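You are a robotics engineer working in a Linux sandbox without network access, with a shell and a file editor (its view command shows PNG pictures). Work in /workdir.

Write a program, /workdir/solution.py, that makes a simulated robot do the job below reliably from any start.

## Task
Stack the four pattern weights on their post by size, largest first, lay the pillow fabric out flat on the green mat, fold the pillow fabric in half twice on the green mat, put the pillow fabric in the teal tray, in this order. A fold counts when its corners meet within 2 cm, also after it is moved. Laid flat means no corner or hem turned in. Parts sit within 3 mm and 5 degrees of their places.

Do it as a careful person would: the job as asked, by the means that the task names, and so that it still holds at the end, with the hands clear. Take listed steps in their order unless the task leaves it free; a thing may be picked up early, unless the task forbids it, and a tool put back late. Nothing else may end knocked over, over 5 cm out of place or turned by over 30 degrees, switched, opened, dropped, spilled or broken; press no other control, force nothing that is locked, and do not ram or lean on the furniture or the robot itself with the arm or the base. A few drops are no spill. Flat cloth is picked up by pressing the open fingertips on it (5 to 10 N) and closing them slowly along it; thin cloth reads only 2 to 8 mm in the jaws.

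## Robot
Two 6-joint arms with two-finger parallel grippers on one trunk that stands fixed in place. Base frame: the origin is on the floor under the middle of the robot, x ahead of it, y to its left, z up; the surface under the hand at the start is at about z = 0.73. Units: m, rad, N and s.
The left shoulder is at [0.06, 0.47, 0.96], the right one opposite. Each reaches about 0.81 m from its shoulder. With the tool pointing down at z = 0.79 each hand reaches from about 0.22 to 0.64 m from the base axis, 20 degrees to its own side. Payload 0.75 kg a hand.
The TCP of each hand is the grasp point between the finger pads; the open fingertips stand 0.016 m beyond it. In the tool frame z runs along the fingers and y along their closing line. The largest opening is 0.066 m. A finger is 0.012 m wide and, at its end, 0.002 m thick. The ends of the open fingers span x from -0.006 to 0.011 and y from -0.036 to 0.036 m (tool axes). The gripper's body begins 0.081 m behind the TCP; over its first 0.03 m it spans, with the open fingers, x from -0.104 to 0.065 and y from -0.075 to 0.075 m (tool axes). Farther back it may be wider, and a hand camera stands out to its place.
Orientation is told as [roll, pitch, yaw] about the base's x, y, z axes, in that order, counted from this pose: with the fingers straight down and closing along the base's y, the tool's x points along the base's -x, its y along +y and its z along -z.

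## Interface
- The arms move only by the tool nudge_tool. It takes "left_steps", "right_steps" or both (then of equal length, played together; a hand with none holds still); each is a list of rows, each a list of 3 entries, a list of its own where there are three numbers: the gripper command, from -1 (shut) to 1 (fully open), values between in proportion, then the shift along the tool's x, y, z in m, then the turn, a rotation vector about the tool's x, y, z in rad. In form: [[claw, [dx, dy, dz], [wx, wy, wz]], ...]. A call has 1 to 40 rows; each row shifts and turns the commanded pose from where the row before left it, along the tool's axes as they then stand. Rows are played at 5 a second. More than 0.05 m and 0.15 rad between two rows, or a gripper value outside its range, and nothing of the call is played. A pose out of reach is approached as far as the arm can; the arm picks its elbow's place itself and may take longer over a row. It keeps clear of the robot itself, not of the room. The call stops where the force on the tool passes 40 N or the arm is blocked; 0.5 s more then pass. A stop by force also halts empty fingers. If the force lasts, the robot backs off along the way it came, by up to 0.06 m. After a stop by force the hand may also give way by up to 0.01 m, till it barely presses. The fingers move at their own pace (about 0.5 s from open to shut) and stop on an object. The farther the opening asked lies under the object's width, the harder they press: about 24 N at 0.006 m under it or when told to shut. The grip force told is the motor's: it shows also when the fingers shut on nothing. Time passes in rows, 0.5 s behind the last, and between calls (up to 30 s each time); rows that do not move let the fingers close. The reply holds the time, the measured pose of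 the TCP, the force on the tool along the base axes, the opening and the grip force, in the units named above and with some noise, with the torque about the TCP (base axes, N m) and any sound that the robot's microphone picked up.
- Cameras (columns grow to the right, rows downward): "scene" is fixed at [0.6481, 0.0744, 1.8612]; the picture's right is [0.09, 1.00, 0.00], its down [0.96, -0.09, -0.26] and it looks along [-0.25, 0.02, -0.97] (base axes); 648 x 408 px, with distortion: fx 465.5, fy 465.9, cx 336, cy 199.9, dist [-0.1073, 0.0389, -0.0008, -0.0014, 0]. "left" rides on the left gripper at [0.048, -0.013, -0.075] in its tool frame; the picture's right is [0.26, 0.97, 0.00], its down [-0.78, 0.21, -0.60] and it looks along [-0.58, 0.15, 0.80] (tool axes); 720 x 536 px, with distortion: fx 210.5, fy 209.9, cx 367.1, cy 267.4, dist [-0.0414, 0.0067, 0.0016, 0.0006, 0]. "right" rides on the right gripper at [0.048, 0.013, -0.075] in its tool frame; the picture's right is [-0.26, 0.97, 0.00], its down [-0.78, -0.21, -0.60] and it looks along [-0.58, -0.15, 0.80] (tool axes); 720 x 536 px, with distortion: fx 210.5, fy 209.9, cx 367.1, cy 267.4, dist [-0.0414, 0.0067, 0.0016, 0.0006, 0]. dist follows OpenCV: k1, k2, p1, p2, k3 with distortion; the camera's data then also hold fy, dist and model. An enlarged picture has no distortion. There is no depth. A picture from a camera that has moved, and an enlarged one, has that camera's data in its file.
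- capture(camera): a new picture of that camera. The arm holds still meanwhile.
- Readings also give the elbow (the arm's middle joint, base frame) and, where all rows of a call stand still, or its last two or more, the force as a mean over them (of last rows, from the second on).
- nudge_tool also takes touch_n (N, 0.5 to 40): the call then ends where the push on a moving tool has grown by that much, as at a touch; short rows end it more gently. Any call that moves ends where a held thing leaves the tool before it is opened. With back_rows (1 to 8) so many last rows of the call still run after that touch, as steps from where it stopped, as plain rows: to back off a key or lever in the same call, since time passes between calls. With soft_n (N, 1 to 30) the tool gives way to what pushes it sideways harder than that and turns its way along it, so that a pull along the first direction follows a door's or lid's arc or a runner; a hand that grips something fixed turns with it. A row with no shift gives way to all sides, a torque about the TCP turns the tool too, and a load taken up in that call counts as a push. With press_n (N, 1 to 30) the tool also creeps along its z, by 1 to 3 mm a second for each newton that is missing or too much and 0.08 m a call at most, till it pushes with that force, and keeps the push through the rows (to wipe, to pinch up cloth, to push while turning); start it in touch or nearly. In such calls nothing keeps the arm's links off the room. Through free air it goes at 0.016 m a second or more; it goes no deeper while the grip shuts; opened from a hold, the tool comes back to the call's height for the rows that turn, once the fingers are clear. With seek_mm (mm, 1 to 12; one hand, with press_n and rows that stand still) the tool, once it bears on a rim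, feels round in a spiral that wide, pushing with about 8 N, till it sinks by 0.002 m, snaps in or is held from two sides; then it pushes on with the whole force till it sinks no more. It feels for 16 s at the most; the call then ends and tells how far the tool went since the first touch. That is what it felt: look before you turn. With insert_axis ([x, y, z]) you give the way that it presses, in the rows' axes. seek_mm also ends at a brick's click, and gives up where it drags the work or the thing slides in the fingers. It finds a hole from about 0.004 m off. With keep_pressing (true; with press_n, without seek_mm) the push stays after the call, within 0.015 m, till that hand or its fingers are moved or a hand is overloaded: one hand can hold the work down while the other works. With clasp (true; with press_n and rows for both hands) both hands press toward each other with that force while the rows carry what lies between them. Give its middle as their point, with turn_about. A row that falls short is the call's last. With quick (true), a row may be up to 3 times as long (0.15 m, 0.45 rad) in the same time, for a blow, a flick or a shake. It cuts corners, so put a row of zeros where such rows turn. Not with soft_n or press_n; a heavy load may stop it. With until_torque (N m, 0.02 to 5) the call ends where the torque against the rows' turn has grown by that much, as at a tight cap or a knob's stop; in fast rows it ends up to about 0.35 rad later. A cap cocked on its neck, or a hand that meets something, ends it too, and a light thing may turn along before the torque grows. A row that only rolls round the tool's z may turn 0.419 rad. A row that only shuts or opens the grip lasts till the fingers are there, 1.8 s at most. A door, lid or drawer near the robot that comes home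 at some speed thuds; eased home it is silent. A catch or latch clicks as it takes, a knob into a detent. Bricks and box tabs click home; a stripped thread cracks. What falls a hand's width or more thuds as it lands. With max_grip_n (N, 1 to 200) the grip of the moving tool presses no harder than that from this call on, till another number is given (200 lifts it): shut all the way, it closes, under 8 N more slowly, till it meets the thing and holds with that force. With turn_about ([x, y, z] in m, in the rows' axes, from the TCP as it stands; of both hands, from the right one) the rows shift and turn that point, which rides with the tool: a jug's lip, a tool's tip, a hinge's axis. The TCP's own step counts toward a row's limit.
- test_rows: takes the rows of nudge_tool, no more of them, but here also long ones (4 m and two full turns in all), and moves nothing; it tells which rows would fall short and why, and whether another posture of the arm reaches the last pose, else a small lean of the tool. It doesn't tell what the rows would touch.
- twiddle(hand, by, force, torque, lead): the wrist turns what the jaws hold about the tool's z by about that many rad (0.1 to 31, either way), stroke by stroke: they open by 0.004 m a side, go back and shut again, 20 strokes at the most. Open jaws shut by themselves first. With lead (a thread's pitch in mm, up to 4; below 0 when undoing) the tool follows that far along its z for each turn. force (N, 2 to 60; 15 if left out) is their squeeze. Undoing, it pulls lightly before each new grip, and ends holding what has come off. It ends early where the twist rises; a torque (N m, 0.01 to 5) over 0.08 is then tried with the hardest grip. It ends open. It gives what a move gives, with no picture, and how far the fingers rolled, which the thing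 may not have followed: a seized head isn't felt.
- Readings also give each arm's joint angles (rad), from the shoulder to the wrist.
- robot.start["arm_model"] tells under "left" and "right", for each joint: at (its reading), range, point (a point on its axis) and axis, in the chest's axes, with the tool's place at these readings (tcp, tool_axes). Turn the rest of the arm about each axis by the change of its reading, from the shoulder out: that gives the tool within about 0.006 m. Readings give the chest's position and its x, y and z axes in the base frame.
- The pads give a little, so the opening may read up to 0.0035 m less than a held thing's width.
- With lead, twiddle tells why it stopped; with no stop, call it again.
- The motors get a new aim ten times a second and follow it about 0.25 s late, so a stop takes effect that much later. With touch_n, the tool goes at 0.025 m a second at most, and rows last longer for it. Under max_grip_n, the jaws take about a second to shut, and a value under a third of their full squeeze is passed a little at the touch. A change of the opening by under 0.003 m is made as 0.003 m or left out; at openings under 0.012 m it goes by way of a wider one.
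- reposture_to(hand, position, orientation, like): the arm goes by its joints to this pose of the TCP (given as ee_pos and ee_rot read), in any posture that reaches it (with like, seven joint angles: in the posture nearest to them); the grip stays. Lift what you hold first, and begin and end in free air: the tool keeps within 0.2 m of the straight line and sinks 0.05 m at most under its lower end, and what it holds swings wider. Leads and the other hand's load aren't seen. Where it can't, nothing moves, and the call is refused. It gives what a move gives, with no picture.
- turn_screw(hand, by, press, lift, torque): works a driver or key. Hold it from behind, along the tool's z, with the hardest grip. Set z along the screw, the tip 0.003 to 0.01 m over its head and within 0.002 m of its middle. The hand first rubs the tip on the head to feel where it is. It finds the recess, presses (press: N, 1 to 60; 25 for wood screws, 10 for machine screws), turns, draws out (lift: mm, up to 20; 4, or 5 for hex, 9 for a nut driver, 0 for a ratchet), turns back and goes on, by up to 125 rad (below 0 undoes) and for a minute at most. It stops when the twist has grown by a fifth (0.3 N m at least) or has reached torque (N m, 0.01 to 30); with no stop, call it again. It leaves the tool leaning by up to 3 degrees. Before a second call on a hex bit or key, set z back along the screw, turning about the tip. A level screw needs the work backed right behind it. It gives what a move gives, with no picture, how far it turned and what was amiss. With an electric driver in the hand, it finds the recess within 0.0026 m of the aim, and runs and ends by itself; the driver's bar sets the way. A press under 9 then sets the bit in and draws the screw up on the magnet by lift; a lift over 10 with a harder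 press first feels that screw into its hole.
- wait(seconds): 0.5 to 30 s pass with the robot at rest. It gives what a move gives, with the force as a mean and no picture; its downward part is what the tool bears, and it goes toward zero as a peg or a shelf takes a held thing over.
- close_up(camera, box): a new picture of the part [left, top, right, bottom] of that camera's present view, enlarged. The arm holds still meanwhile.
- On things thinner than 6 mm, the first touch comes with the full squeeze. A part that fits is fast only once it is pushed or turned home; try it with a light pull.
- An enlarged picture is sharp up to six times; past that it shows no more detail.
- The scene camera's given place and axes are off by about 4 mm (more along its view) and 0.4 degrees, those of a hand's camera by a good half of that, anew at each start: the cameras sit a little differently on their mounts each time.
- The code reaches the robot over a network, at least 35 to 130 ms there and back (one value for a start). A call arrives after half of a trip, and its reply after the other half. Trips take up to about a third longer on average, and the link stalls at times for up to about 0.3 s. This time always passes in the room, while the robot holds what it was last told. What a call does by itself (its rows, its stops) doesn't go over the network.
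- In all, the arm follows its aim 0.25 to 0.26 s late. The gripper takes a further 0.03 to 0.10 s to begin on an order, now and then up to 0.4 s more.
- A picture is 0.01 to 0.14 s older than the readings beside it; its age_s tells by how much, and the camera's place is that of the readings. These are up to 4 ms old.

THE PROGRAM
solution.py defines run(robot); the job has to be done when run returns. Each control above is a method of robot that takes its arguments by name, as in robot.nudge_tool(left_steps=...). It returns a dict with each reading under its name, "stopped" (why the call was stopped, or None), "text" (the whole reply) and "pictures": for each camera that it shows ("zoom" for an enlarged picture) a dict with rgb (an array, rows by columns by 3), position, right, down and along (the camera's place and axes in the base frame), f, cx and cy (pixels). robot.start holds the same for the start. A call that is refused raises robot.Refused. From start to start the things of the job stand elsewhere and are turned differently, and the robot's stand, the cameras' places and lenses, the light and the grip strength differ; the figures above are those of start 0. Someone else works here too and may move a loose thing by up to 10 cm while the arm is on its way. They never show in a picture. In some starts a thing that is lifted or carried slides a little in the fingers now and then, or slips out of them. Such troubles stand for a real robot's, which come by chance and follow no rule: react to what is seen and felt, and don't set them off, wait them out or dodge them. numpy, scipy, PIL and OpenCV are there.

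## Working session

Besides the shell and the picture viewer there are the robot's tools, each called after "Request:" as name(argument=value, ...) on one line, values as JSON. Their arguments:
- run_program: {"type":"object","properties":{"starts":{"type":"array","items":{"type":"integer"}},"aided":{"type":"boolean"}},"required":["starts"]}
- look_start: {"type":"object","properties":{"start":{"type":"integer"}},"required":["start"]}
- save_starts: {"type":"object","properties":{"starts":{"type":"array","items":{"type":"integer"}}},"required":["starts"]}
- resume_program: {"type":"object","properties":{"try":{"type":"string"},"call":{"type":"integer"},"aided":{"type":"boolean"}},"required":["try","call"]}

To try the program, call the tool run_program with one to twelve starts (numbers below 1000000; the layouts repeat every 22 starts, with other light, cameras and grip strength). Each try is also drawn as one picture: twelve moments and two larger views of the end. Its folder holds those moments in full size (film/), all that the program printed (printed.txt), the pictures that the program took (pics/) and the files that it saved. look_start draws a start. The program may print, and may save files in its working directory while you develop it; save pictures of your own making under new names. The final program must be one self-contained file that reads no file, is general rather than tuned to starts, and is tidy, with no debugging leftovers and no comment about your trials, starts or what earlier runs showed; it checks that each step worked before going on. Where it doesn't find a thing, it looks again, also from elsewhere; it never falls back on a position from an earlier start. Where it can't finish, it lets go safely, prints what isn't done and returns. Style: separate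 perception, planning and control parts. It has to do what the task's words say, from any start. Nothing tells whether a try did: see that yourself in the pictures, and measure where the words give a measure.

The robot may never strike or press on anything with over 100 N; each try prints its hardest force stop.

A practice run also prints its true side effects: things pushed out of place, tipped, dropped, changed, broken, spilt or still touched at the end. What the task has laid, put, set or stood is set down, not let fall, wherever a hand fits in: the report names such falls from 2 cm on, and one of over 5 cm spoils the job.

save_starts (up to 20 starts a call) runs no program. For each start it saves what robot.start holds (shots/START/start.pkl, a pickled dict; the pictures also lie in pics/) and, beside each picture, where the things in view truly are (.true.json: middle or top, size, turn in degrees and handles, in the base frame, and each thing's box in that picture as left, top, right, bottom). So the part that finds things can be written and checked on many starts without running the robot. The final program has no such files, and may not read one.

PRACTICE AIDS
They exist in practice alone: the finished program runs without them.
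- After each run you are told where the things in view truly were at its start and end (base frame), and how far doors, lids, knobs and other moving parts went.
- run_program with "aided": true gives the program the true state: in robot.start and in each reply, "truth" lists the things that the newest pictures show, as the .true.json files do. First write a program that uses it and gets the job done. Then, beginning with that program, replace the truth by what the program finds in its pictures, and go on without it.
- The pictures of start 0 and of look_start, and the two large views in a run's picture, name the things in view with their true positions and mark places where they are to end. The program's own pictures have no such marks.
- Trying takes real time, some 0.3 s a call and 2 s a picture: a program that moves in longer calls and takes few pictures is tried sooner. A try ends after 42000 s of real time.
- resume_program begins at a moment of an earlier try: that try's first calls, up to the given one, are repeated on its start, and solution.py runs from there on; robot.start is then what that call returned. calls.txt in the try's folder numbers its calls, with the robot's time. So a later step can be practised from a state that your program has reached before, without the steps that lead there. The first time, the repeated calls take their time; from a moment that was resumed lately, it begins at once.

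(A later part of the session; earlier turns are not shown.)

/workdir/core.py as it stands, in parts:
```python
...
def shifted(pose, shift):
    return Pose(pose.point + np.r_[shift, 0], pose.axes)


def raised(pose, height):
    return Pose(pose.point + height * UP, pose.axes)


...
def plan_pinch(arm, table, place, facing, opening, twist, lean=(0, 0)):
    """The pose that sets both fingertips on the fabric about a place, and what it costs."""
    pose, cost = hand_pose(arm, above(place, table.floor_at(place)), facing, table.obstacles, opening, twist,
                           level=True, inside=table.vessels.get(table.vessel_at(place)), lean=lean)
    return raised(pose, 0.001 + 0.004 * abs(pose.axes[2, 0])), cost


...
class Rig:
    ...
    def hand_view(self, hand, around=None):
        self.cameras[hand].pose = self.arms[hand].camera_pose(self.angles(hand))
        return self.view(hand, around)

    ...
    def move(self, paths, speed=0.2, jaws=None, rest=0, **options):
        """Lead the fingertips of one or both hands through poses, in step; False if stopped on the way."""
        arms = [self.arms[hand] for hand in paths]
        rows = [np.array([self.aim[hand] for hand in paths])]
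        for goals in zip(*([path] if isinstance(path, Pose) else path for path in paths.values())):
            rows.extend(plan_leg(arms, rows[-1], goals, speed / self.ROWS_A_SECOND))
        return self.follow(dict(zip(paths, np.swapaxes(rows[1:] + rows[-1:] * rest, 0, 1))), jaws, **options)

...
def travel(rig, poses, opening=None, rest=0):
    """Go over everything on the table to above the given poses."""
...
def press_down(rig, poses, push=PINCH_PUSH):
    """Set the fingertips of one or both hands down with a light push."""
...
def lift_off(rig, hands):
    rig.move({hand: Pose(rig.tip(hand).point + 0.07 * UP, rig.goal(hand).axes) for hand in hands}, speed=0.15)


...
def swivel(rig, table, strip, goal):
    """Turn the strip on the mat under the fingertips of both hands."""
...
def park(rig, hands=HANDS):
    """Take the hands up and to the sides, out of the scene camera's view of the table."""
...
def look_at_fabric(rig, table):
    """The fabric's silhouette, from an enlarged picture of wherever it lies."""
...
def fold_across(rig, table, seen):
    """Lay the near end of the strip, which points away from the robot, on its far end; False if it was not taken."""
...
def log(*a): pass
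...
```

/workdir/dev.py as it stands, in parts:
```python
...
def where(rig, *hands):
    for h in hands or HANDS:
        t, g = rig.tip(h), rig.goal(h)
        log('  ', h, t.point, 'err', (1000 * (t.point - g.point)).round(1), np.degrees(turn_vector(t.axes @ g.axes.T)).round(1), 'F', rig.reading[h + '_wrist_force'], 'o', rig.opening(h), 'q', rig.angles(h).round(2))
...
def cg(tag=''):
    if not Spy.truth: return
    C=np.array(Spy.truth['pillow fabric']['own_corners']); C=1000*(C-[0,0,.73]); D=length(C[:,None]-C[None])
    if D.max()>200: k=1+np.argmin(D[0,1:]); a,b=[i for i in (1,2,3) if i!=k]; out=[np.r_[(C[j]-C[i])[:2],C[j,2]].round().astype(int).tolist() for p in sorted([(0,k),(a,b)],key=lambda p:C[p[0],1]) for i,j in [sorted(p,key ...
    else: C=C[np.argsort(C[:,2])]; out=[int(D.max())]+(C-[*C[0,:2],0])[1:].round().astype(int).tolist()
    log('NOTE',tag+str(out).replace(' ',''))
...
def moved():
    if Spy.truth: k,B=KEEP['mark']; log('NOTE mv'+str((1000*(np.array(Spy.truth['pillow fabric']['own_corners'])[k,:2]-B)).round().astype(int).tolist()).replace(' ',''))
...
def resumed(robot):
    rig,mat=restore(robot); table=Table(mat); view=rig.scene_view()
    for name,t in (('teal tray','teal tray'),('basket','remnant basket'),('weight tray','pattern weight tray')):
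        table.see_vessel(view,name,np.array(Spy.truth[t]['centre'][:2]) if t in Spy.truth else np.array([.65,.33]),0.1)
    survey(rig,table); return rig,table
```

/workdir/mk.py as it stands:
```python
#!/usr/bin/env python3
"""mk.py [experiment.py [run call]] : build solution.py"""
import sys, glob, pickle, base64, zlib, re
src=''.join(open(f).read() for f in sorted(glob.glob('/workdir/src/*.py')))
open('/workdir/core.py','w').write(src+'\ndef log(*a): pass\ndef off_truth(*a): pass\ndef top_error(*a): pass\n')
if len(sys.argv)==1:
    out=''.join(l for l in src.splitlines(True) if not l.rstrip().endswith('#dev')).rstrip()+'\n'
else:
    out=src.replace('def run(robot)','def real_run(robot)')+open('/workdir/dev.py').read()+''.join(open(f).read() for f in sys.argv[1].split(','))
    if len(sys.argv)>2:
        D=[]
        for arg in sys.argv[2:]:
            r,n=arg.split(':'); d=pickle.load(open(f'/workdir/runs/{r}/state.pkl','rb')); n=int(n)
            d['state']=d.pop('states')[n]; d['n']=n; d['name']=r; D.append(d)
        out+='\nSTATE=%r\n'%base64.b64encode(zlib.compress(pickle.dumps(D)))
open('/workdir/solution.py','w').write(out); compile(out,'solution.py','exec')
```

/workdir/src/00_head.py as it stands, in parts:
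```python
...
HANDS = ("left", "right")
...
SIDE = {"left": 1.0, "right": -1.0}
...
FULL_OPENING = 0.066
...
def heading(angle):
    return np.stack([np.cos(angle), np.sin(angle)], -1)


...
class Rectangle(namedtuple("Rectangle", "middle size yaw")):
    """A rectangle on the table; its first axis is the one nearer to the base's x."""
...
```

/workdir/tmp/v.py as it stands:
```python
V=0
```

```bash
cd /workdir && cat src/50_rig* && cat e25.py e23.py dev.py tmp/m2.py
```

```text
# ========================================================================= control

class Rig:
    """The robot, moved by true fingertip poses and seen through calibrated cameras."""

    ROWS_A_SECOND = 5
    ROWS_A_CALL = 40
    # Friction leaves each joint about this far behind its command (rad), and weight this far beyond.
    LAG = np.array([0.003, 0.010, 0.008, 0.002, 0.003, 0.004])
    DROOP = np.array([0.0, 0.010, 0.008, 0.0, 0.0, 0.0])

    def __init__(self, robot):
        self.robot = robot
        self.reading = start = robot.start
        chest = Pose(np.array(start["chest position"]), np.array(start["chest axes"]).T)
        self.arms = {hand: ArmModel(start["arm_model"][hand], chest) for hand in HANDS}
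        self.cameras = {name: View(start["pictures"][name]) for name in ("scene", *HANDS)}
        self.scene = self.cameras["scene"]
        self.command = {hand: self.read_pose(hand) for hand in HANDS}
        self.aim = {hand: self.angles(hand) for hand in HANDS}
        self.lead = {hand: np.zeros(6) for hand in HANDS}
        self.jaws = {hand: FULL_OPENING for hand in HANDS}
        self.adrift = set(HANDS)
        for hand, arm in self.arms.items():
            tool, camera = self.read_pose(hand), self.cameras[hand].pose
            arm.mount = Pose((camera.point - tool.point) @ tool.axes - FINGERTIP, tool.axes.T @ camera.axes)

    # ---- readings

    def read_pose(self, hand):
        axes = Rotation.from_euler("xyz", self.reading[hand + "_ee_rot"]).as_matrix() @ TOOL_DOWN
        return Pose(np.array(self.reading[hand + "_ee_pos"]), axes)

    def angles(self, hand):
        """The joint angles, refined by the pose reading, which has more digits."""
        arm = self.arms[hand]
        told = np.array(self.reading[hand + "_joint angles"])[arm.JOINTS]
        refined, miss = arm.solve(self.read_pose(hand), told, arm.read_pose, ease=0.0)
        return refined if miss < 3e-4 else told

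    def tip(self, hand):
        return self.arms[hand].tip_pose(self.angles(hand))

    def goal(self, hand):
        """The fingertip pose last asked for."""
        return self.arms[hand].tip_pose(self.aim[hand])

    def miss(self, hand):
        return np.clip(self.goal(hand).point - self.tip(hand).point, -0.006, 0.006)

    def opening(self, hand):
        return self.reading[hand + "_opening"]

    def holds(self, hand):
        return self.jaws[hand] < self.opening(hand) - 0.0012

    def push(self, hand):
        """How hard the hand bears down."""
        return self.reading[hand + "_wrist_force"][2]

    # ---- cameras

    def view(self, camera, around):
        """A camera's whole picture, or an enlarged one of the part around some points."""
        if around is None:
            view = View(self.robot.capture(camera=camera)["pictures"][camera])
        else:
            box = self.cameras[camera].box_around(around)
            view = View(self.robot.close_up(camera=camera, box=box)["pictures"]["zoom"])
        view.pose = self.cameras[camera].pose
        return view

    def hand_view(self, hand, around=None):
        self.cameras[hand].pose = self.arms[hand].camera_pose(self.angles(hand))
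        return self.view(hand, around)

    def scene_view(self, around=None):
        return self.view("scene", around)

    # ---- motion

    def move(self, paths, speed=0.2, jaws=None, rest=0, **options):
        """Lead the fingertips of one or both hands through poses, in step; False if stopped on the way."""
        arms = [self.arms[hand] for hand in paths]
        rows = [np.array([self.aim[hand] for hand in paths])]
        for goals in zip(*([path] if isinstance(path, Pose) else path for path in paths.values())):
            rows.extend(plan_leg(arms, rows[-1], goals, speed / self.ROWS_A_SECOND))
        return self.follow(dict(zip(paths, np.swapaxes(rows[1:] + rows[-1:] * rest, 0, 1))), jaws, **options)

    def steer(self, hand, pose, speed=0.06):
        """Move to a pose, aiming past it by as much as the hand has missed its last goal."""
        return self.move({hand: Pose(pose.point + self.miss(hand), pose.axes)}, speed)

    def set_jaws(self, jaws, rows=1, rest=0, **options):
        """Open or shut the jaws, evenly over some rows, with the arms still."""
        return self.play({hand: [self.command[hand]] * (rows + rest) for hand in jaws}, jaws, rows, **options)

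    def follow(self, tracks, jaws=None, **options):
        """Play joint tracks, commanding each joint ahead of its aim by what friction holds it back."""
        for hand in sorted(self.adrift.intersection(tracks)):
            if self.goal(hand).point[2] > TABLE_Z + 0.025:
                self.anchor(hand, self.aim[hand])
        commands = {hand: [] for hand in tracks}
        for hand, track in tracks.items():
            for angles in track:
                self.lead[hand] = np.clip(self.lead[hand] + 3 * (angles - self.aim[hand]), -self.LAG, self.LAG)
                self.aim[hand] = angles
                commands[hand].append(self.arms[hand].read_pose(angles + self.lead[hand] - self.DROOP))
        return self.play(commands, jaws or {}, **options)

    def swing(self, hand, pose):
        """Go to a pose in free air by the joints: rows cannot lead the wrist through its straight posture."""
        if not self.anchor(hand, self.arms[hand].solve(pose, self.aim[hand] * [1, 1, 1, 0, 1, 0])[0]):
            raise Mishap("an arm cannot take its posture")

    def anchor(self, hand, angles):
        """Set an arm's command outright. Rows are relative to it, and it is unknown at first and after a stop."""
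        pose = self.arms[hand].read_pose(angles - self.DROOP)
        orientation = Rotation.from_matrix(pose.axes @ TOOL_DOWN).as_euler("xyz")
        try:
            self.reading = self.robot.reposture_to(hand=hand, position=pose.point.tolist(),
                                                   orientation=orientation.tolist(),
                                                   like=np.insert(angles, 2, 0.0).tolist())
        except self.robot.Refused:
            log('NOTE REFUSED', traceback.format_exc()[-200:].strip().splitlines()[-1])  #dev
            return False
        self.command[hand], self.aim[hand] = pose, angles
        self.adrift.discard(hand)
        return True

    def play(self, commands, jaws, jaw_rows=None, **options):
        """Go through commanded TCP poses; False if stopped by force or by the end of the reach.

        Soft things that settle in the jaws also end a call, so the rest is then played on."""
        total = len(next(iter(commands.values())))
        widths = {hand: np.interp(np.arange(total) + 1, [0, jaw_rows or total],
                                  [self.jaws[hand], jaws.get(hand, self.jaws[hand])]) for hand in commands}
        self.jaws.update(jaws)
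        done = 0
        while done < total:
            rows, origins = self.rows_for(commands, widths, done)
            self.reading = self.robot.nudge_tool(**rows, **options)
            if not self.reading["stopped"] and "out of reach" not in self.reading["text"]:
                done = origins[-1] + 1
                continue
            log('STOP', self.reading["stopped"])  #dev
            self.adrift.update(HANDS)
            settled = re.search(r"row (\d+).*left the tool", self.reading["text"])
            for hand in commands if settled else HANDS:
                self.command[hand] = self.arms[hand].read_pose(self.angles(hand) - self.DROOP)
            if not settled:
                for hand in HANDS:
                    self.aim[hand], self.lead[hand] = self.angles(hand), np.zeros(6)
                return False
            done = origins[min(int(settled[1]), len(origins)) - 1]
        return True

    def rows_for(self, commands, widths, first):
        """The rows of one call, from a given pose on, and the pose that each row leads toward."""
        rows, origins = {hand + "_steps": [] for hand in commands}, []
        for index in range(first, len(next(iter(commands.values())))):
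            legs = {hand: (self.command[hand], poses[index]) for hand, poses in commands.items()}
            parts = 1 + int(max(max(length(end.point - begin.point) / 0.0495,
                                    length(turn_vector(begin.axes.T @ end.axes)) / 0.149)
                                for begin, end in legs.values()))
            if len(origins) + parts > self.ROWS_A_CALL:
                break
            origins += [index] * parts
            for (hand, leg), part in product(legs.items(), range(1, parts + 1)):
                last, pose = self.command[hand], blend(*leg, part / parts)
                rows[hand + "_steps"].append([float(np.clip(2 * widths[hand][index] / FULL_OPENING - 1, -1, 1)),
                                              ((pose.point - last.point) @ last.axes).round(7).tolist(),
                                              turn_vector(last.axes.T @ pose.axes).round(7).tolist()])
                self.command[hand] = pose
        return rows, origins


def main(robot):
    rig,table=resumed(robot); seen=look_at_fabric(rig,table); cg('F1'); log('NOTE',V)
    swivel(rig,table,seen.box,Rectangle(np.array([0.515,0.0]),None,-np.pi/2)); park(rig); seen=look_at_fabric(rig,table); cg('SW')
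    for _ in range(3):
        ok=fold_across(rig,table,seen); park(rig); seen=look_at_fabric(rig,table)
        if ok: break
    moved(); cg('F2')
    for _ in range(2):
        ok=put_in_tray(rig,table,seen); park(rig); seen=look_at_fabric(rig,table); cg('END')
        if ok: break
def main(robot):
    rig=Rig(robot); table=Table(calibrate(rig)); tried=[]; KEEP['limit']=260; KEEP['peek']=1
    while Spy.t<260:
        try:
            KEEP['mark']=None; seen=spread_out(rig,table,tried); log('NOTE FLAT',round(Spy.t))
            folds(rig,table,seen); break
        except Mishap as e:
            log('NOTE MISHAP',e); set_down(rig,table)
        except StepFailed as e: log('NOTE FAILED',e); break
def folds(rig,table,seen):
    figure=KEEP['figure']=np.mean([seen.corner_print(k) for k in range(4)],0)
    fold_lengthwise(rig,table,seen); park(rig); survey(rig,table); seen=look_at_fabric(rig,table); moved(); cg('F1')
    for c in seen.hem(-1).values(): upper_corner(seen.top,figure,c)
    fold_across(rig,table,seen,'right'); park(rig); survey(rig,table); seen=look_at_fabric(rig,table); moved(); cg('F2'); upper_corner(seen.top,figure,seen.hem(-1)['left'])
    put_in_tray(rig,table,seen); park(rig); seen=look_at_fabric(rig,table); cg('END'); upper_corner(seen.top,figure,seen.hem(-1)['left'])


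# ---------------------------------------------------------------- development hooks
import pickle, time, base64, zlib, traceback
np.set_printoptions(precision=4, suppress=True, linewidth=220)
_LOG = open('log.txt', 'w'); _VIEWS = []; _T0 = time.time()
def log(*a): print(f'[{Spy.n} {Spy.t:.0f}s {time.time()-_T0:.0f}r]', *a, file=_LOG, flush=True)
class Spy:
    n = 0; t = 0.; truth = {}; rig = None; states = {}
    def __init__(s, robot): s._r = robot; s.start = robot.start; s.Refused = robot.Refused; Spy.truth = {t['name']: t for t in robot.start.get('truth', [])}
    def __getattr__(s, name):
        def call(**kw):
            Spy.n += 1
            r = getattr(s._r, name)(**kw); Spy.t = r.get('t', Spy.t)
            Spy.truth.update({t['name']: t for t in r.get('truth', [])})
            extra = [l for l in r['text'].split('\n') if not l.startswith(('t:', 'left_', 'right_', 'chest', 'left joints', 'right joints', 'taken', 'stops so far')) and 'of its own' not in l]
            if extra: log('   >>', name, extra)
            if Spy.rig is not None:
                d = {k: v for k, v in Spy.rig.__dict__.items() if k in ('command', 'aim', 'lead', 'jaws', 'reading', 'adrift')}
                if 't' in r: d['reading'] = r
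                d['reading'] = {k: v for k, v in d['reading'].items() if k not in ('pictures', 'truth', 'text', 'arm_model')}
                d['command'] = {h: tuple(p) for h, p in d['command'].items()}
                Spy.states[Spy.n] = pickle.dumps(d)
            return r
        return call
def _spy_view(name):
    plain = getattr(Rig, name)
    def f(self, *a, **k):
        v = plain(self, *a, **k)
        _VIEWS.append(dict(n=Spy.n, kind=name, hand=a[0] if a and isinstance(a[0], str) else None, pose=tuple(v.pose), focal=v.focal, centre=v.centre, distortion=v.distortion,
                           png=cv2.imencode('.png', v.rgb)[1], tips={h: tuple(self.tip(h)) for h in HANDS}, opening={h: self.opening(h) for h in HANDS}, truth=dict(Spy.truth)))
        return v
    setattr(Rig, name, f)
_spy_view('hand_view'); _spy_view('scene_view')
_plain_init = Rig.__init__
def _init(self, robot): _plain_init(self, robot); Spy.rig = self
Rig.__init__ = _init
def where(rig, *hands):
    for h in hands or HANDS:
        t, g = rig.tip(h), rig.goal(h)
        log('  ', h, t.point, 'err', (1000 * (t.point - g.point)).round(1), np.degrees(turn_vector(t.axes @ g.axes.T)).round(1), 'F', rig.reading[h + '_wrist_force'], 'o', rig.opening(h), 'q', rig.angles(h).round(2))
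def fab():
    f = Spy.truth.get('pillow fabric')
    if f: log('   fabric', f['own_corners'], 'open', f['lies_open'], 'top', f['top_z'], {k: v for k, v in f.items() if k not in ('name', 'corners', 'own_corners', 'lies_open', 'top_z', 'centre')}); return np.array(f['own_corners'])
def off_truth(name, p):
    name = {0.058: 'large', 0.05: 'medium', 0.042: 'small', 0.034: 'tiny'}[name] + ' pattern weight' if not isinstance(name, str) else {'basket': 'remnant basket', 'weight tray': 'pattern weight tray'}.get(name, name)
    if name in Spy.truth and 'off' in KEEP: return 'off', (1000 * (p - KEEP['off'][:2] - Spy.truth[name]['centre'][:2])).round(1).tolist(), Spy.truth[name]['centre'][2]
KEEP = {}
def restore(robot):
    D = pickle.loads(zlib.decompress(base64.b64decode(STATE)))
    key = lambda r: np.r_[r['t'], r['left_ee_pos'], r['right_ee_pos']]
    d = min(D, key=lambda d: np.abs(key(pickle.loads(d['state'])['reading']) - key(robot.start)).sum()); Spy.which = D.index(d) if 0 else [x is d for x in D].index(True)
    log('resumed', d['name'], d['n'], key(pickle.loads(d['state'])['reading']) - key(robot.start))
    real = robot.start; robot.start = d['start']
    for p in robot.start['pictures'].values(): p['rgb'] = np.zeros(p['rgb'], np.uint8)
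    rig = Rig(robot); rig.__dict__.update(pickle.loads(d['state'])); rig.command = {h: Pose(*p) for h, p in rig.command.items()}
    for h in HANDS: rig.arms[h].errors = d['errors'][h]
    rig.scene.pose = Pose(*d['scene']); Spy.n = d['n']; KEEP.update(d['keep'])
    return rig, Rectangle(*KEEP['mat'])
def run(robot):
    spy = Spy(robot)
    try: main(spy)
    except BaseException: log(traceback.format_exc()); print(traceback.format_exc()[-600:])
    rig = Spy.rig; st = dict(spy.start); st['pictures'] = {c: {**p, 'rgb': p['rgb'].shape} for c, p in st['pictures'].items()}
    pickle.dump(dict(start=st, states=Spy.states, errors={h: rig.arms[h].errors for h in HANDS}, scene=tuple(rig.scene.pose), keep=KEEP), open('state.pkl', 'wb'))
    pickle.dump(_VIEWS, open('views.pkl', 'wb')); log('end')
FOCALS=[465,328,323,335,377,316,358,452,301,287,336,358,420,373,321,294,409,330,454,510,494,323]
def variant(rig, starts):
    return int(np.argmin([abs(FOCALS[s] + 0.5 - rig.scene.focal[0]) for s in starts]))
def true_obstacles():
    out = []; off = KEEP['off'][:2]
    for name, size, h in (('teal tray', None, 0.04), ('remnant basket', None, 0.06), ('pattern weight tray', None, 0.012), ('weight post', 0.088, 0.012), ('weight post', 0.05, 0.084)):
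        t = Spy.truth.get(name)
        if t: out.append(Obstacle(Rectangle.around(Rectangle(np.array(t['centre'][:2]) + off, np.array([size, size] if size else t['size'][:2]), 0 if size else np.radians(t['yaw'])).corners), h))
        else: log('no truth of', name)
    return out
def gaps():
    if not Spy.truth: return
    C = np.array(Spy.truth['pillow fabric']['own_corners']); D = 1000 * length(C[:, None] - C[None]); log('   GAPS', [int(D[a, b]) for a, b in ((0, 1), (1, 2), (2, 3), (3, 0), (0, 2), (1, 3))])

def held_corners(rig):
    if not Spy.truth: return ''
    C=np.array(Spy.truth['pillow fabric']['own_corners'])+KEEP['off']
    return ' '.join(f"{h[0]}{np.argmin(d)}:{1000*d.min():.0f}" for h in HANDS for d in [length(C-rig.tip(h).point)])
def tip_error(rig,h,tip):
    if not Spy.truth: return tip
    C=np.array(Spy.truth['pillow fabric']['own_corners'])+KEEP['off']; k=np.argmin(C[:,2]); top=rig.tip(OTHER[h]).point
    return str((1000*(top[2]-C[:,2])).round().astype(int).tolist()).replace(' ','')+('None' if tip is None else str((1000*(tip-C[k])@turn(bearing(rig.arms[h].outward(top))*UP)).round().astype(int).tolist()).replace(' ',''))
def which_corner(tip):
    if not Spy.truth: return ''
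    d=length(TC()-tip.place); return f'c{np.argmin(d)}:{1000*d.min():.0f}'
def TC(): return np.array(Spy.truth['pillow fabric']['own_corners'])[:,:2]+KEEP['off'][:2]
def cg(tag=''):
    if not Spy.truth: return
    C=np.array(Spy.truth['pillow fabric']['own_corners']); C=1000*(C-[0,0,.73]); D=length(C[:,None]-C[None])
    if D.max()>200: k=1+np.argmin(D[0,1:]); a,b=[i for i in (1,2,3) if i!=k]; out=[np.r_[(C[j]-C[i])[:2],C[j,2]].round().astype(int).tolist() for p in sorted([(0,k),(a,b)],key=lambda p:C[p[0],1]) for i,j in [sorted(p,key=lambda i:C[i,2])]]
    else: C=C[np.argsort(C[:,2])]; out=[int(D.max())]+(C-[*C[0,:2],0])[1:].round().astype(int).tolist()
    log('NOTE',tag+str(out).replace(' ',''))
def mark():
    if Spy.truth: C=np.array(Spy.truth['pillow fabric']['own_corners']); k=sorted(np.argsort(C[:,2])[:2],key=lambda i:C[i,1]); KEEP['mark']=(k,C[k,:2])
def moved():
    if Spy.truth: k,B=KEEP['mark']; log('NOTE mv'+str((1000*(np.array(Spy.truth['pillow fabric']['own_corners'])[k,:2]-B)).round().astype(int).tolist()).replace(' ',''))
def top_error(place):
    if not Spy.truth: return ''
    C=np.array(Spy.truth['pillow fabric']['own_corners'])+KEEP['off']; k=np.argmax(C[:,2]-(length(C[:,:2]-place)>0.06))
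    return str((1000*(place-C[k,:2])).round().astype(int).tolist()).replace(' ','')
def resumed(robot):
    rig,mat=restore(robot); table=Table(mat); view=rig.scene_view()
    for name,t in (('teal tray','teal tray'),('basket','remnant basket'),('weight tray','pattern weight tray')):
        table.see_vessel(view,name,np.array(Spy.truth[t]['centre'][:2]) if t in Spy.truth else np.array([.65,.33]),0.1)
    survey(rig,table); return rig,table
exec(open('/workdir/tmp/mock.py').read())
rig,table,V=make(); park(rig); S.look_at_fabric=lambda *a:None; S.tip_near=lambda v,t,s=0:(t,True)
pf=rig.follow
def follow(tracks,*a,**k):
    for h,t in tracks.items():
        t=np.vstack([rig.aim[h],t])
        if np.abs(t[:,4]).min()<0.25 or np.abs(np.diff(t,axis=0)).max()>0.35: print('  sing',h,len(t),t[0].round(2),t[-1].round(2),np.abs(t[:,4]).min().round(2),[f.name for f in traceback.extract_stack()][1:-3])
    if len(tracks)==2:
        d=[]
        for qs in zip(*tracks.values()):
            B=[p.point+hand_shape(0.05)@p.axes.T for h,q in zip(tracks,qs) for p in [rig.arms[h].tip_pose(q)]]; d.append(length(B[0][:,None]-B[1]).min())
        if min(d)<0.08: print('  gap',round(min(d),3),np.argmin(d),len(d),[f.name for f in traceback.extract_stack()][1:-2])
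    return pf(tracks,*a,**k)
rig.follow=follow
swivel(rig,table,Rectangle(np.array([0.46,-0.02]),None,0.),Rectangle(np.array([0.515,0.0]),None,-np.pi/2)); park(rig)
class T(dict):
    def __bool__(s): return False
S.Spy.truth=T({'pillow fabric':dict(own_corners=[[.3,0,.8],[.55,0,.8]])}); S.fab=lambda:0
fold_across(rig,table,sil(Rectangle(np.array([0.515,0.0]),np.array([.435,.155]),0.).corners)); park(rig)
put_in_tray(rig,table,sil(Rectangle(np.array([0.45,0.0]),np.array([.22,.155]),0.).corners))
```

```bash
cd /workdir && cat src/60_calib* src/20_fabric_view*; cat tmp/mock.py; cat v.sh
```

```text
# ============================================================================= job

def park(rig, hands=HANDS):
    """Take the hands up and to the sides, out of the scene camera's view of the table."""
    for _ in range(3):
        paths = {}
        for hand in hands:
            arm, now = rig.arms[hand], rig.goal(hand)
            facing = heading(-SIDE[hand] * 1.2)
            end = Pose(above(arm.shoulder[:2] + 0.27 * facing, 0.27), hand_axes(facing))
            halfway = blend(now, end, 0.3)
            paths[hand] = [Pose(np.r_[halfway.point[:2], max(halfway.point[2], TABLE_Z + 0.18)], halfway.axes), end]
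        if rig.move(paths, speed=0.23):
            return
    raise StepFailed("an arm is held up")


def calibrate(rig):
    """Find the mat, and correct the scene camera and both arms against its grid."""
    park(rig)
    where(rig)  #dev
    mat = find_mat(rig.scene_view())
    if mat is None:
        raise StepFailed("the green mat is not to be seen")
    for _ in range(3):
        view = rig.scene_view(above(mat.grown(0.02).corners))
        pose = camera_pose_on_mat(view, mat)
        if pose is not None:
            pose = match_mat_outline(view, mat, pose)
            log('scene', mat, pose.point - rig.scene.pose.point, np.degrees(turn_vector(pose.axes @ rig.scene.pose.axes.T)))  #dev
            rig.scene.pose = pose
            break
    # Forward and sideways place, height, the hand's turn away from the arm's line, and its lean.
    stations = [(0.42, 0.16, 0.26, 0.2, 0.2), (0.35, 0.13, 0.06, 0.7, 0.0), (0.45, 0.13, 0.05, 1.3, 0.3),
                (0.55, 0.15, 0.10, 0.6, 0.6), (0.58, 0.24, 0.13, -0.3, 0.25), (0.50, 0.34, 0.14, -1.1, 0.0),
                (0.36, 0.34, 0.13, -1.0, 0.0), (0.33, 0.20, 0.10, -0.4, 0.3), (0.44, 0.16, 0.05, -0.9, 0.5),
                (0.36, 0.16, 0.14, 0.0, 0.1)]
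    for x, y, height, twist, lean in stations:
        goals = {}
        for hand, arm in rig.arms.items():
            place = np.array([x, SIDE[hand] * y])
            outward = arm.outward(place)
            facing = heading(bearing(outward) + SIDE[hand] * twist)
            goals[hand] = Pose(above(place, height), hand_axes(facing, lean, outward))
        rig.move(goals, rest=1)
        for h in HANDS: log('lag', h, 1000 * (rig.angles(h) - rig.aim[h]), 1000 * rig.lead[h], rig.aim[h])  #dev
        for hand, arm in rig.arms.items():
            view = rig.hand_view(hand)
            pose = camera_pose_on_mat(view, mat, far_off=not arm.sightings)
            log(hand, pose and ((1000 * (pose.point - view.pose.point)).round(1), np.degrees(turn_vector(pose.axes @ view.pose.axes.T)).round(2)))  #dev
            if pose is not None:
                arm.calibrate(rig.angles(hand), pose)
    if min(len(arm.sightings) for arm in rig.arms.values()) < 4:
        raise StepFailed("the hands' cameras cannot make out the mat's grid")
    KEEP['mat'] = tuple(mat); KEEP['off'] = np.r_[mat.middle - Spy.truth['green mat']['top'][:2], 0] if Spy.truth else np.zeros(3)  #dev
    return mat


def tint(rgb):
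    """How far colours lie from green toward magenta: about 0 for grey, and the same in light and shade."""
    light = np.log(cv2.GaussianBlur(np.float32(rgb), (0, 0), 1.0) + 12)
    return light @ np.float32([1, -2, 1])


def orange_coloured(rgb):
    hue, saturation, _ = hue_saturation_value(rgb)
    return (hue > 5) & (hue < 28) & (saturation > 0.4) & (tint(rgb) > 0.13)


def print_of(rgb):
    """The print's figure: high on its lavender leaves, low on its orange ground."""
    light = np.log(np.float32(rgb) + 12)
    return cv2.GaussianBlur(light[..., 2] - light[..., 0], (0, 0), 1.5)


def fabric_patches(top):
    """The parts of a map that show the orange and lavender print, largest first."""
    _, saturation, value = hue_saturation_value(top.rgb)
    tints, orange = tint(top.rgb), orange_coloured(top.rgb)
    if top.area(orange) < 2e-4:
        return []
    bright = value > 0.4 * np.median(value[orange])
    printed = (tints > np.median(tints[orange]) - 0.27) & (bright | (saturation > 0.35))
    printed &= cv2.dilate(np.uint8(orange & bright), top.disc(0.036)) > 0
    return top.patches(top.opened(top.closed(printed, 0.003), 0.003), 4e-4)


Tip = namedtuple("Tip", "place inward angle")


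def hem_corners(right, left, way):
    """The corners at the ends of a far (1) or a near (-1) hem, by the hand on their side."""
    across = unit(left - right)
    return {hand: Tip(place, unit(way * leftward(across) - SIDE[hand] * across), np.pi / 2)
            for hand, place in (("right", right), ("left", left))}


class Silhouette:
    """The fabric's outline on the table."""

    SPACING = 0.002
    HEMS = {-1: (0, 3), 1: (1, 2)}  # the near and the far one, as lines from a right corner to a left one
    DIAGONALS = ((0, 2), (1, 3))
    OPEN_CORNER = 0.026  # the most bluntness that an open corner shows

    def __init__(self, top, patch):
        self.top = top
        self.area = top.area(patch)
        self.middle = top.places[patch].mean(0)
        rim = ndimage.gaussian_filter1d(top.outline(patch), 1.5, axis=0, mode="wrap")
        run = np.r_[0, np.cumsum(length(np.diff(rim, axis=0)))]
        self.rim = np.stack([np.interp(np.arange(0, run[-1], self.SPACING), run, part) for part in rim.T], -1)
        self.box = Rectangle.around(self.rim)

    def depth(self, place):
        """How far a place lies inside the outline; negative outside."""
        return cv2.pointPolygonTest(np.float32(self.rim), (float(place[0]), float(place[1])), True)

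    def stretch(self, place, distance):
        """The rim from a place on for some way: anticlockwise, or back if the distance is negative."""
        steps = np.arange(int(abs(distance) / self.SPACING) + 1) * int(np.sign(distance))
        return self.rim[(np.argmin(length(self.rim - place)) + steps) % len(self.rim)]

    def tip_at(self, place):
        ahead, behind = (unit(self.stretch(place, way)[-1] - place) for way in (0.045, -0.045))
        angle = (bearing(behind) - bearing(ahead)) % (2 * np.pi)
        return Tip(place, heading(bearing(ahead) + angle / 2), angle)

    def tip_toward(self, direction):
        return self.tip_at(self.rim[np.argmax(self.rim @ direction)])

    def tips(self):
        """The outline's pointed places, anticlockwise."""
        angles = np.array([self.tip_at(place).angle for place in self.rim])
        sharpest = angles == ndimage.minimum_filter1d(angles, 31, mode="wrap")
        return [self.tip_at(place) for place in self.rim[sharpest & (angles < 2.3)]]

    def corners(self):
        """The four outermost tips: near right, far right, far left, near left."""
        return [self.tip_toward(outward) for outward in self.box.diagonals]

    def nearest(self, place):
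        return self.rim[np.argmin(length(self.rim - place[:2]))]

    def rim_toward(self, direction):
        """Where a line from the middle leaves the outline."""
        return self.rim[np.argmax(unit(self.rim - self.middle) @ direction)]

    def hem(self, way):
        """The corners of the far (1) or the near (-1) hem, by the hand on their side."""
        return hem_corners(*(self.corners()[index].place for index in self.HEMS[way]), way)

    def bluntness(self, place, outward):
        """How broad a corner's very end is: a corner that is turned in or under ends in a straight edge."""
        end = self.rim[length(self.rim - place) < 0.05] - place
        ways = heading(bearing(outward) + np.linspace(-0.2, 0.2, 5))
        return max(np.ptp(end[end @ way > (end @ way).max() - 0.003] @ leftward(way)) for way in ways)

    def corner_print(self, index):
        """The print in a corner by the millimetre, from 4 mm inside its hems on; rows run along the long one."""
        hems = [self.stretch(self.corners()[index].place, way * (-1) ** index)[12:] for way in (-0.07, 0.07)]
        axes = np.array([unit(hem[-1] - hem[0]) for hem in hems])
        normals = leftward(axes.T).T
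        meeting = np.linalg.lstsq(normals, np.sum(normals * np.mean(hems, axis=1), axis=1), rcond=None)[0]
        return print_of(self.top.sample(meeting + 0.001 * np.moveaxis(np.mgrid[4:50, 4:50], 0, -1) @ axes))

    def open_corners(self):
        """Which corners lie open. The print is mirrored, so an open corner shows the same figure as another."""
        prints = [self.corner_print(index) for index in range(4)]
        likeness = [max(cv2.matchTemplate(other, own[3:-3, 3:-3], cv2.TM_CCOEFF_NORMED).max()
                        for other in prints if other is not own) for own in prints]
        bluntness = [self.bluntness(corner.place, outward) for corner, outward in zip(self.corners(), self.box.diagonals)]
        return (np.array(likeness) > 0.55) & (np.array(bluntness) < self.OPEN_CORNER)

    def shortfall(self, line):
        """By how much two corners lie nearer to each other than on the flat fabric."""
        flat, corners = Rectangle(self.middle, FABRIC_SIZE, 0.0).corners, self.corners()
        return length(flat[line[0]] - flat[line[1]]) - length(corners[line[0]].place - corners[line[1]].place)

    def disorder(self, way):
        """Zero for a far (1) or near (-1) hem that lies at full length with open corners, and more the worse it lies."""
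        line = self.HEMS[way]
        return 0.03 * np.sum(~self.open_corners()[list(line)]) + max(self.shortfall(line) - 0.02, 0)

    def deepest_dent(self):
        """How far the rim falls back behind the straight lines from corner to corner."""
        places = np.array([corner.place for corner in self.corners()])
        return max(-self.depth(place) for place in np.linspace(places, np.roll(places, 1, axis=0), 30).reshape(-1, 2))

    def is_spread(self):
        return self.area > 0.09 and min(map(self.shortfall, self.HEMS.values())) < 0.075

    def is_flat(self):
        return (self.area > 0.972 * FABRIC_SIZE.prod() and self.open_corners().all() and self.deepest_dent() < 0.017
                and max(self.shortfall((index - 1, index)) for index in range(4)) < 0.02)


def tip_near(view, tip, spread=0.022):
    """A tip of the fabric as a closer picture shows it, and whether it lies open; as it was, if it is not to be seen."""
    top = TopView(view, tip.place, 0.13, 0.001, 0.002)
    for patch in fabric_patches(top)[:1]:
        seen = Silhouette(top, patch)
        near = seen.rim[length(seen.rim - tip.place) < spread]
        if len(near):
            place = near[np.argmin(near @ tip.inward)]
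            log('blunt', seen.bluntness(place, -tip.inward))  #dev
            return tip._replace(place=place), seen.bluntness(place, -tip.inward) < seen.OPEN_CORNER
    return tip, False


def upper_corner(top, figure, corner):
    """Where the uppermost layer ends near a corner of the folded fabric, whose long hems run across the table,
    by the figure that the print shows in a corner; None if that figure is not there."""
    edges = sorted(bearing(corner.inward) + np.array([-np.pi / 4, np.pi / 4]), key=lambda edge: abs(np.cos(edge)))
    matches = []
    for skew in np.linspace(-0.3, 0.3, 11):
        places = corner.place + 0.001 * np.moveaxis(np.mgrid[-12:95, -12:95], 0, -1) @ heading(edges + skew)
        scores = cv2.matchTemplate(print_of(top.sample(places))[4:, 4:], figure, cv2.TM_CCOEFF_NORMED)
        matches.append((scores.max(), places[np.unravel_index(np.argmax(scores), scores.shape)]))
    score, place = max(matches, key=lambda match: match[0])
    log('NOTE ncc', round(float(score), 2), top_error(place))  #dev
    return place if score > 0.65 else None


def fabric_extent(view):
    """A rectangle around the fabric, wherever it is on the table; None if it is not to be seen."""
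    top = TopView(view, (0.5, 0.0), 0.75, 0.002, 0.02)
    patches = [patch for patch in fabric_patches(top) if top.area(patch) > 0.004]
    return Rectangle.around(top.outline(patches[0])) if patches else None


# The lowest point of hanging fabric, and the bearing along which the fabric lies flat just above it.
HangingTip = namedtuple("HangingTip", "point plane")


def hanging_tip(views, region, heights):
    """The lowest tip of fabric that hangs over a region, between two heights, as all the pictures
    allow it; None if none hangs there."""
    step = 0.003
    local = np.array(list(product(*(np.arange(-half, half + step / 2, step) for half in region.size / 2))))
    points = np.array([above(region.place(local), height) for height in np.arange(*heights, step)])
    masks = [cv2.erode(cv2.dilate(255 * np.uint8(orange_coloured(view.rgb)), np.ones((13, 13))), np.ones((9, 9)))
             for view in views]
    filled = np.all([view.sample(points, mask) > 127 for view, mask in zip(views, masks)], axis=0)
    levels = np.nonzero(filled.any(1))[0]
    levels = max(np.split(levels, 1 + np.nonzero(np.diff(levels) * step > 0.025)[0]), key=len)
    if len(levels) * step < 0.015:
        return None
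    lowest, body = points[levels[0]][filled[levels[0]]][0], points[filled]
    end = body[(length(body - lowest) < 0.05) & (body[:, 2] < lowest[2] + 0.023), :2]
    middle = body[length(body - lowest) < 0.025, :2].mean(0)
    sights = np.array([bearing(middle - view.pose.point[:2]) for view in views])
    widths = np.ptp(end @ leftward(heading(sights).T), axis=0)
    planes = np.linspace(0, np.pi, 36, endpoint=False)
    misfit = length(0.004 + 0.044 * np.abs(np.sin(planes[:, None] - sights)) - widths)
    return HangingTip(np.r_[middle, lowest[2]], planes[np.argmin(misfit)])


# usage: exec'd after solution.py is built; runs chain functions on a rig that obeys perfectly
import sys,os,pickle; sys.path.insert(0,'/workdir'); os.chdir('/workdir/tmp')
import solution as S
from solution import *
def make(run='024_start8',n=40):
    d=pickle.load(open(f'/workdir/runs/{run}/state.pkl','rb')); st=d['start']
    for p in st['pictures'].values(): p['rgb']=np.zeros(p['rgb'],np.uint8)
    class R:
        start=st; Refused=Exception
    rig=Rig(R); rig.__dict__.update(pickle.loads(d['states'][n])); rig.command={h:Pose(*p) for h,p in rig.command.items()}
    for h in HANDS: rig.arms[h].errors=d['errors'][h]
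    rig.scene.pose=Pose(*d['scene']); KEEP.update(d['keep'])
    V=[]
    for x in pickle.load(open(f'/workdir/runs/{run}/views.pkl','rb')):
        v=View.__new__(View); v.__dict__.update(x); v.rgb=cv2.imdecode(x['png'],1); v.pose=Pose(*x['pose']); V.append(v)
    rig.angles=lambda h: rig.aim[h]; rig.anchor=lambda h,a: rig.aim.__setitem__(h,a) or True; rig.push=lambda h: 8.; rig.rows=0
    def play(commands,jaws,jaw_rows=None,**o):
        rig.jaws.update(jaws); rig.rows+=len(next(iter(commands.values()))); return True
    rig.play=play
    plain=rig.move
    def move(paths,*a,**k):
        r=plain(paths,*a,**k)
        for h,p in paths.items():
            p=p if isinstance(p,Pose) else p[-1]; e=length(rig.goal(h).point-p.point)
            if e>0.003: print('  miss',h,round(e,3),p.point)
        return r
    rig.move=move
    rig.hand_view=lambda h,a=None: [v for v in V if v.hand==h][3]
    rig.scene_view=lambda a=None: [v for v in V if v.hand is None][0]
    table=Table(Rectangle(*KEEP['mat'])); Spy.truth=V[3].truth; survey(rig,table)
    return rig,table,V
def sil(poly):
    top=TopView.__new__(TopView); top.step=0.001; top.origin=np.array([0.1,-0.5]); top.places=top.origin+top.step*np.moveaxis(np.mgrid[:1000,:1000],0,-1)
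    m=np.zeros((1000,1000),np.uint8); cv2.fillPoly(m,[np.int32((np.array(poly)-top.origin)[:,::-1]*1000)],1); return Silhouette(top,m>0)
#!/bin/bash
# v.sh experiment 'variant' run:call...
e=$1; echo "V=$2" > tmp/v.py; shift; shift; ./mk.py $e,tmp/v.py "$@"
```

```bash
cd /workdir && cat ed.py && cat > e27.py <<'E'
def swivel1(rig,table,box,goal,push=12.):
    hand='left'; path=[]
    for s in np.linspace(0,1,10):
        path.append(plan_pinch(rig.arms[hand],table,box.middle+s*(goal.middle-box.middle),heading(box.yaw+s*(goal.yaw-box.yaw)),FULL_OPENING,0.)[0])
    travel(rig,{hand:path[0]},FULL_OPENING); press_down(rig,{hand:path[0]},push)
    rig.move({hand:[raised(p,rig.goal(hand).point[2]-path[0].point[2]) for p in path[1:]]},speed=0.06)
    where(rig,hand); rig.hand_view(hand); lift_off(rig,[hand])
def main(robot):
    rig,table=resumed(robot); seen=look_at_fabric(rig,table); cg('F1'); log('NOTE',V)
    goal=Rectangle(np.array([0.51,0.0]),None,-np.pi/2)
    if V==0:
        swivel(rig,table,seen.box,goal); rig.move({h:shifted(rig.goal(h),np.array([0,0.1*SIDE[h]])) for h in HANDS})
    else: swivel1(rig,table,seen.box,goal)
    park(rig); seen=look_at_fabric(rig,table); cg('SW')
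    for _ in range(3):
        ok=fold_across(rig,table,seen); park(rig); seen=look_at_fabric(rig,table)
        if ok: break
    moved(); cg('F2')
    swivel1(rig,table,seen.box._replace(yaw=seen.box.yaw-np.pi/2),Rectangle(np.array([0.42,0.02]),None,0.)); park(rig); seen=look_at_fabric(rig,table); cg('SW2')
E
./v.sh e27.py 1 028_start8:145; grep -n "def plan_leg" -A16 src/30_arm.py; sed -n '/^class Rectangle/,$p' src/00_head.py
```

```text
def sub(path,*pairs):
    path='/workdir/'+path; s=open(path).read()
    for a,b in zip(pairs[::2],pairs[1::2]):
        assert s.count(a)==1,(path,s.count(a),a); s=s.replace(a,b)
    open(path,'w').write(s)
def redef(path,name,new=''):
    """replace a top-level def/class (or a method, when name starts with 4 spaces)"""
    import re
    path='/workdir/'+path; s=open(path).read(); ind=name[:len(name)-len(name.lstrip())]; name=name.strip()
    m=re.search(rf'^{ind}(def|class) {name}\b.*?(?=^ {{0,{len(ind)}}}\S|\Z)',s,re.S|re.M); assert m,name
    new=new.strip('\n'); tail=m.group(0)[len(m.group(0).rstrip('\n')):]
    open(path,'w').write(s[:m.start()]+(new+tail if new else '')+s[m.end():])
109:def plan_leg(arms, angles, goals, stride):
110-    """Rows of joint angles that lead arms straight to their goals, in step.
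111-
112-    The rows lie closer together where the big joints would turn too fast to keep up with each other."""
113-    legs = [(arm.tip_pose(start), goal) for arm, start, goal in zip(arms, angles, goals)]
114-    count = max(max(length(end.point - begin.point) / stride, length(turn_vector(begin.axes.T @ end.axes)) / 0.125, 1)
115-                for begin, end in legs)
116-    rows = [angles]
117-    for share in np.linspace(0, 1, int(count + 1.95))[1:]:
118-        rows.append([arm.solve(blend(*leg, share), seed)[0] for arm, leg, seed in zip(arms, legs, rows[-1])])
119-    clock = np.r_[0, np.cumsum(np.maximum(np.abs(np.diff(rows, axis=0))[..., :3].max((1, 2)) / 0.14, 1))]
120-    return interp1d(clock, rows, axis=0)(np.linspace(0, clock[-1], int(clock[-1] + 1.8))[1:])
121-
122-
123-def hand_axes(facing, lean=0.0, toward=None):
124-    """Tool axes for a hand that points down, its camera looking along `facing` and its jaws across
125-    that; the fingers then lean by an angle toward `toward` (by default, the way that it faces)."""
class Rectangle(namedtuple("Rectangle", "middle size yaw")):
    """A rectangle on the table; its first axis is the one nearer to the base's x."""

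    @classmethod
    def around(cls, places):
        middle, size, degrees = cv2.minAreaRect(np.float32(places[:, :2] * 1000))
        quarters = round(degrees / 90)
        size = size[::-1] if quarters % 2 else size
        return cls(np.array(middle) / 1000, np.array(size) / 1000, np.radians(degrees - 90 * quarters))

    @property
    def axes(self):
        return np.array([heading(self.yaw), leftward(heading(self.yaw))]).T

    @property
    def corners(self):
        return self.place(np.array([[-1, -1], [1, -1], [1, 1], [-1, 1]]) * self.size / 2)

    @property
    def diagonals(self):
        """The directions in which the corners point."""
        return heading(self.yaw + np.pi / 4 * np.array([-3, -1, 1, 3]))

    def grown(self, margin):
        return self._replace(size=self.size + 2 * margin)

    def place(self, local):
        return self.middle + np.asarray(local) @ self.axes.T

    def local(self, places):
        return (np.asarray(places)[..., :2] - self.middle) @ self.axes

    def depth(self, places):
        """How far places lie inside the outline; negative outside."""
        return (self.size / 2 - np.abs(self.local(places))).min(-1)
```

Request:
resume_program(try="028_start8", call=145, aided=true)

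```text
start 8: the program ran to its end; ended at 247 s after 50 calls; force stops 0; side effects: none; picture: runs/037_start8/film.png
truly, at the start (base frame, m): weight post middle [0.56, -0.364, 0.772], turned -36.0 degrees; large pattern weight middle [0.422, -0.431, 0.744], turned -90.0 degrees; medium pattern weight middle [0.329, -0.364, 0.744], turned -90.0 degrees; small pattern weight middle [0.329, -0.442, 0.744], turned -90.0 degrees; tiny pattern weight middle [0.407, -0.353, 0.744], turned -172.0 degrees; pillow fabric middle [0.647, 0.311, 0.753], its own corners [[0.718, 0.412, 0.745], [0.546, 0.39, 0.739], [0.56, 0.217, 0.739], [0.761, 0.244, 0.747]], 28% lying open; green mat top [0.475, -0.025, 0.73], turned 90.0 degrees; fabric tray top [0.398, 0.363, 0.734], turned -87.0 degrees; pattern weight tray middle [0.375, -0.401, 0.736], turned -90.0 degrees
truly, at the end (base frame, m): weight post middle [0.56, -0.364, 0.772], turned -36.0 degrees; large pattern weight middle [0.422, -0.431, 0.744], turned -90.0 degrees; medium pattern weight middle [0.329, -0.364, 0.744], turned -90.0 degrees; small pattern weight middle [0.329, -0.442, 0.744], turned -90.0 degrees; tiny pattern weight middle [0.407, -0.353, 0.744], turned -172.0 degrees; pillow fabric middle [0.422, 0.019, 0.736], its own corners [[0.357, 0.133, 0.741], [0.365, 0.115, 0.731], [0.354, 0.127, 0.731], [0.362, 0.108, 0.744]], 28% lying open; green mat top [0.475, -0.025, 0.73], turned 90.0 degrees; fabric tray top [0.398, 0.363, 0.734], turned -87.0 degrees; teal tray middle [0.398, 0.363, 0.75], turned -87.0 degrees; pattern weight tray middle [0.375, -0.401, 0.736], turned -90.0 degrees
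```

```bash
cd /workdir && grep -E "NOTE|PINCH|STOP|seen|Trace|Error" runs/037_start8/log.txt | cut -c1-170; cat tmp/t3.py; python3 tmp/t3.py 037 3 420 8:0-999
```

```text
[149 0s 6r]    seen 0.07 Rectangle(middle=array([ 0.4597, -0.0172]), size=array([0.1676, 0.444 ]), yaw=np.float64(0.011312250065383434))
[149 0s 6r] NOTE F1[[-8,2,3],[12,-13,2]]
[149 0s 6r] NOTE 1
[159 202s 39r]    seen 0.0616 Rectangle(middle=array([0.4869, 0.015 ]), size=array([0.4268, 0.1981]), yaw=np.float64(0.6253025673624711))
[159 202s 39r] NOTE SW[[-1,7,2],[3,-17,2]]
[166 218s 107r] PINCHED right 0.003
[167 218s 108r] PINCHED left 0.0035
[168 218s 109r] NOTE sc[[0,3,59],[-2,-18,2]]
[169 222s 125r] NOTE up[166,[-5,-17,2],[-99,-87,84],[-99,-84,106]]
[171 222s 128r] NOTE far c2:2 [39. 45.] [  60. -143.]
[173 222s 131r]    seen 0.0192 Rectangle(middle=array([0.5082, 0.0084]), size=array([0.17 , 0.182]), yaw=np.float64(0.5805044694018122))
[176 225s 143r] NOTE mv[[0,-2],[-2,-2]]
[176 225s 143r] NOTE down[50,[-3,-17,3],[-31,-30,7],[-31,-27,30]]
[179 227s 153r] NOTE open[26,[-3,-16,2],[4,-2,13],[-6,-22,15]]
[183 232s 160r]    seen 0.0362 Rectangle(middle=array([0.4887, 0.0117]), size=array([0.2224, 0.1784]), yaw=np.float64(0.6303356089275847))
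[183 232s 160r] NOTE mv[[6,2],[4,1]]
[183 232s 160r] NOTE F2[25,[-3,-16,2],[8,1,11],[-8,-19,14]]
[195 247s 199r]    seen 0.0367 Rectangle(middle=array([0.4287, 0.02  ]), size=array([0.1772, 0.2222]), yaw=np.float64(-0.03683724367213954))
[195 247s 199r] NOTE SW2[25,[-11,12,1],[-8,18,11],[-3,-7,14]]
import sys; sys.path.insert(0,'/workdir')
from ld import *
# t3.py NNN cols width start:first-last ...  (zoom top views only)
ims=[];lab=[]; w=int(sys.argv[3]); reach=float(os.environ.get('R',0.3))
for a in sys.argv[4:]:
    s,rg=a.split(':'); a,b=map(int,rg.split('-')); r=f'{sys.argv[1]}_start{s}'; mat=Rectangle(*state(r)['keep']['mat'])
    for v in views(r):
        if v.kind=='scene_view' and v.focal[0]>560 and a<=v.n<=b:
            t=TopView(v,mat.middle,reach,2*reach/w); im=t.rgb.copy(); f=v.truth.get('pillow fabric')
            if f:
                off=mat.middle-v.truth['green mat']['top'][:2]
                for k,c in enumerate(f['own_corners']):
                    c=np.array(c)+np.r_[off,0]; p=hit_level(v.pose.point,(c-v.pose.point)[None])[0]
                    q=tuple(int(x) for x in ((p-t.origin)/t.step)[::-1]); cv2.circle(im,q,3,(0,0,255),-1); cv2.putText(im,f'{k}:{1000*(c[2]-.73):.0f}',(q[0]+4,q[1]),0,0.45,(0,255,255),1,cv2.LINE_AA)
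            ims.append(im[int(w*.1):int(w*.9)]); lab.append(f'{s}:{v.n}')
sheet(ims,int(sys.argv[2]),labels=lab)
```

View /workdir/tmp/a.png

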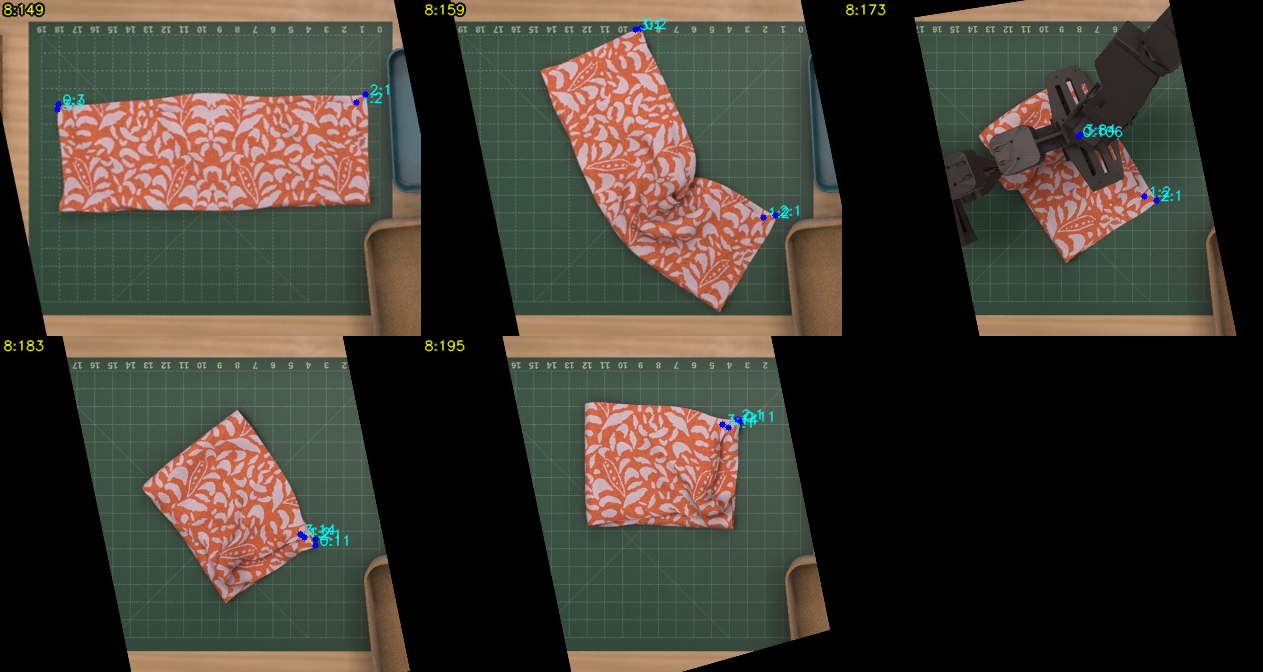

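```bash
cd /workdir && ./v.sh e27.py 0 028_start8:145
```

```text
(no output)
```

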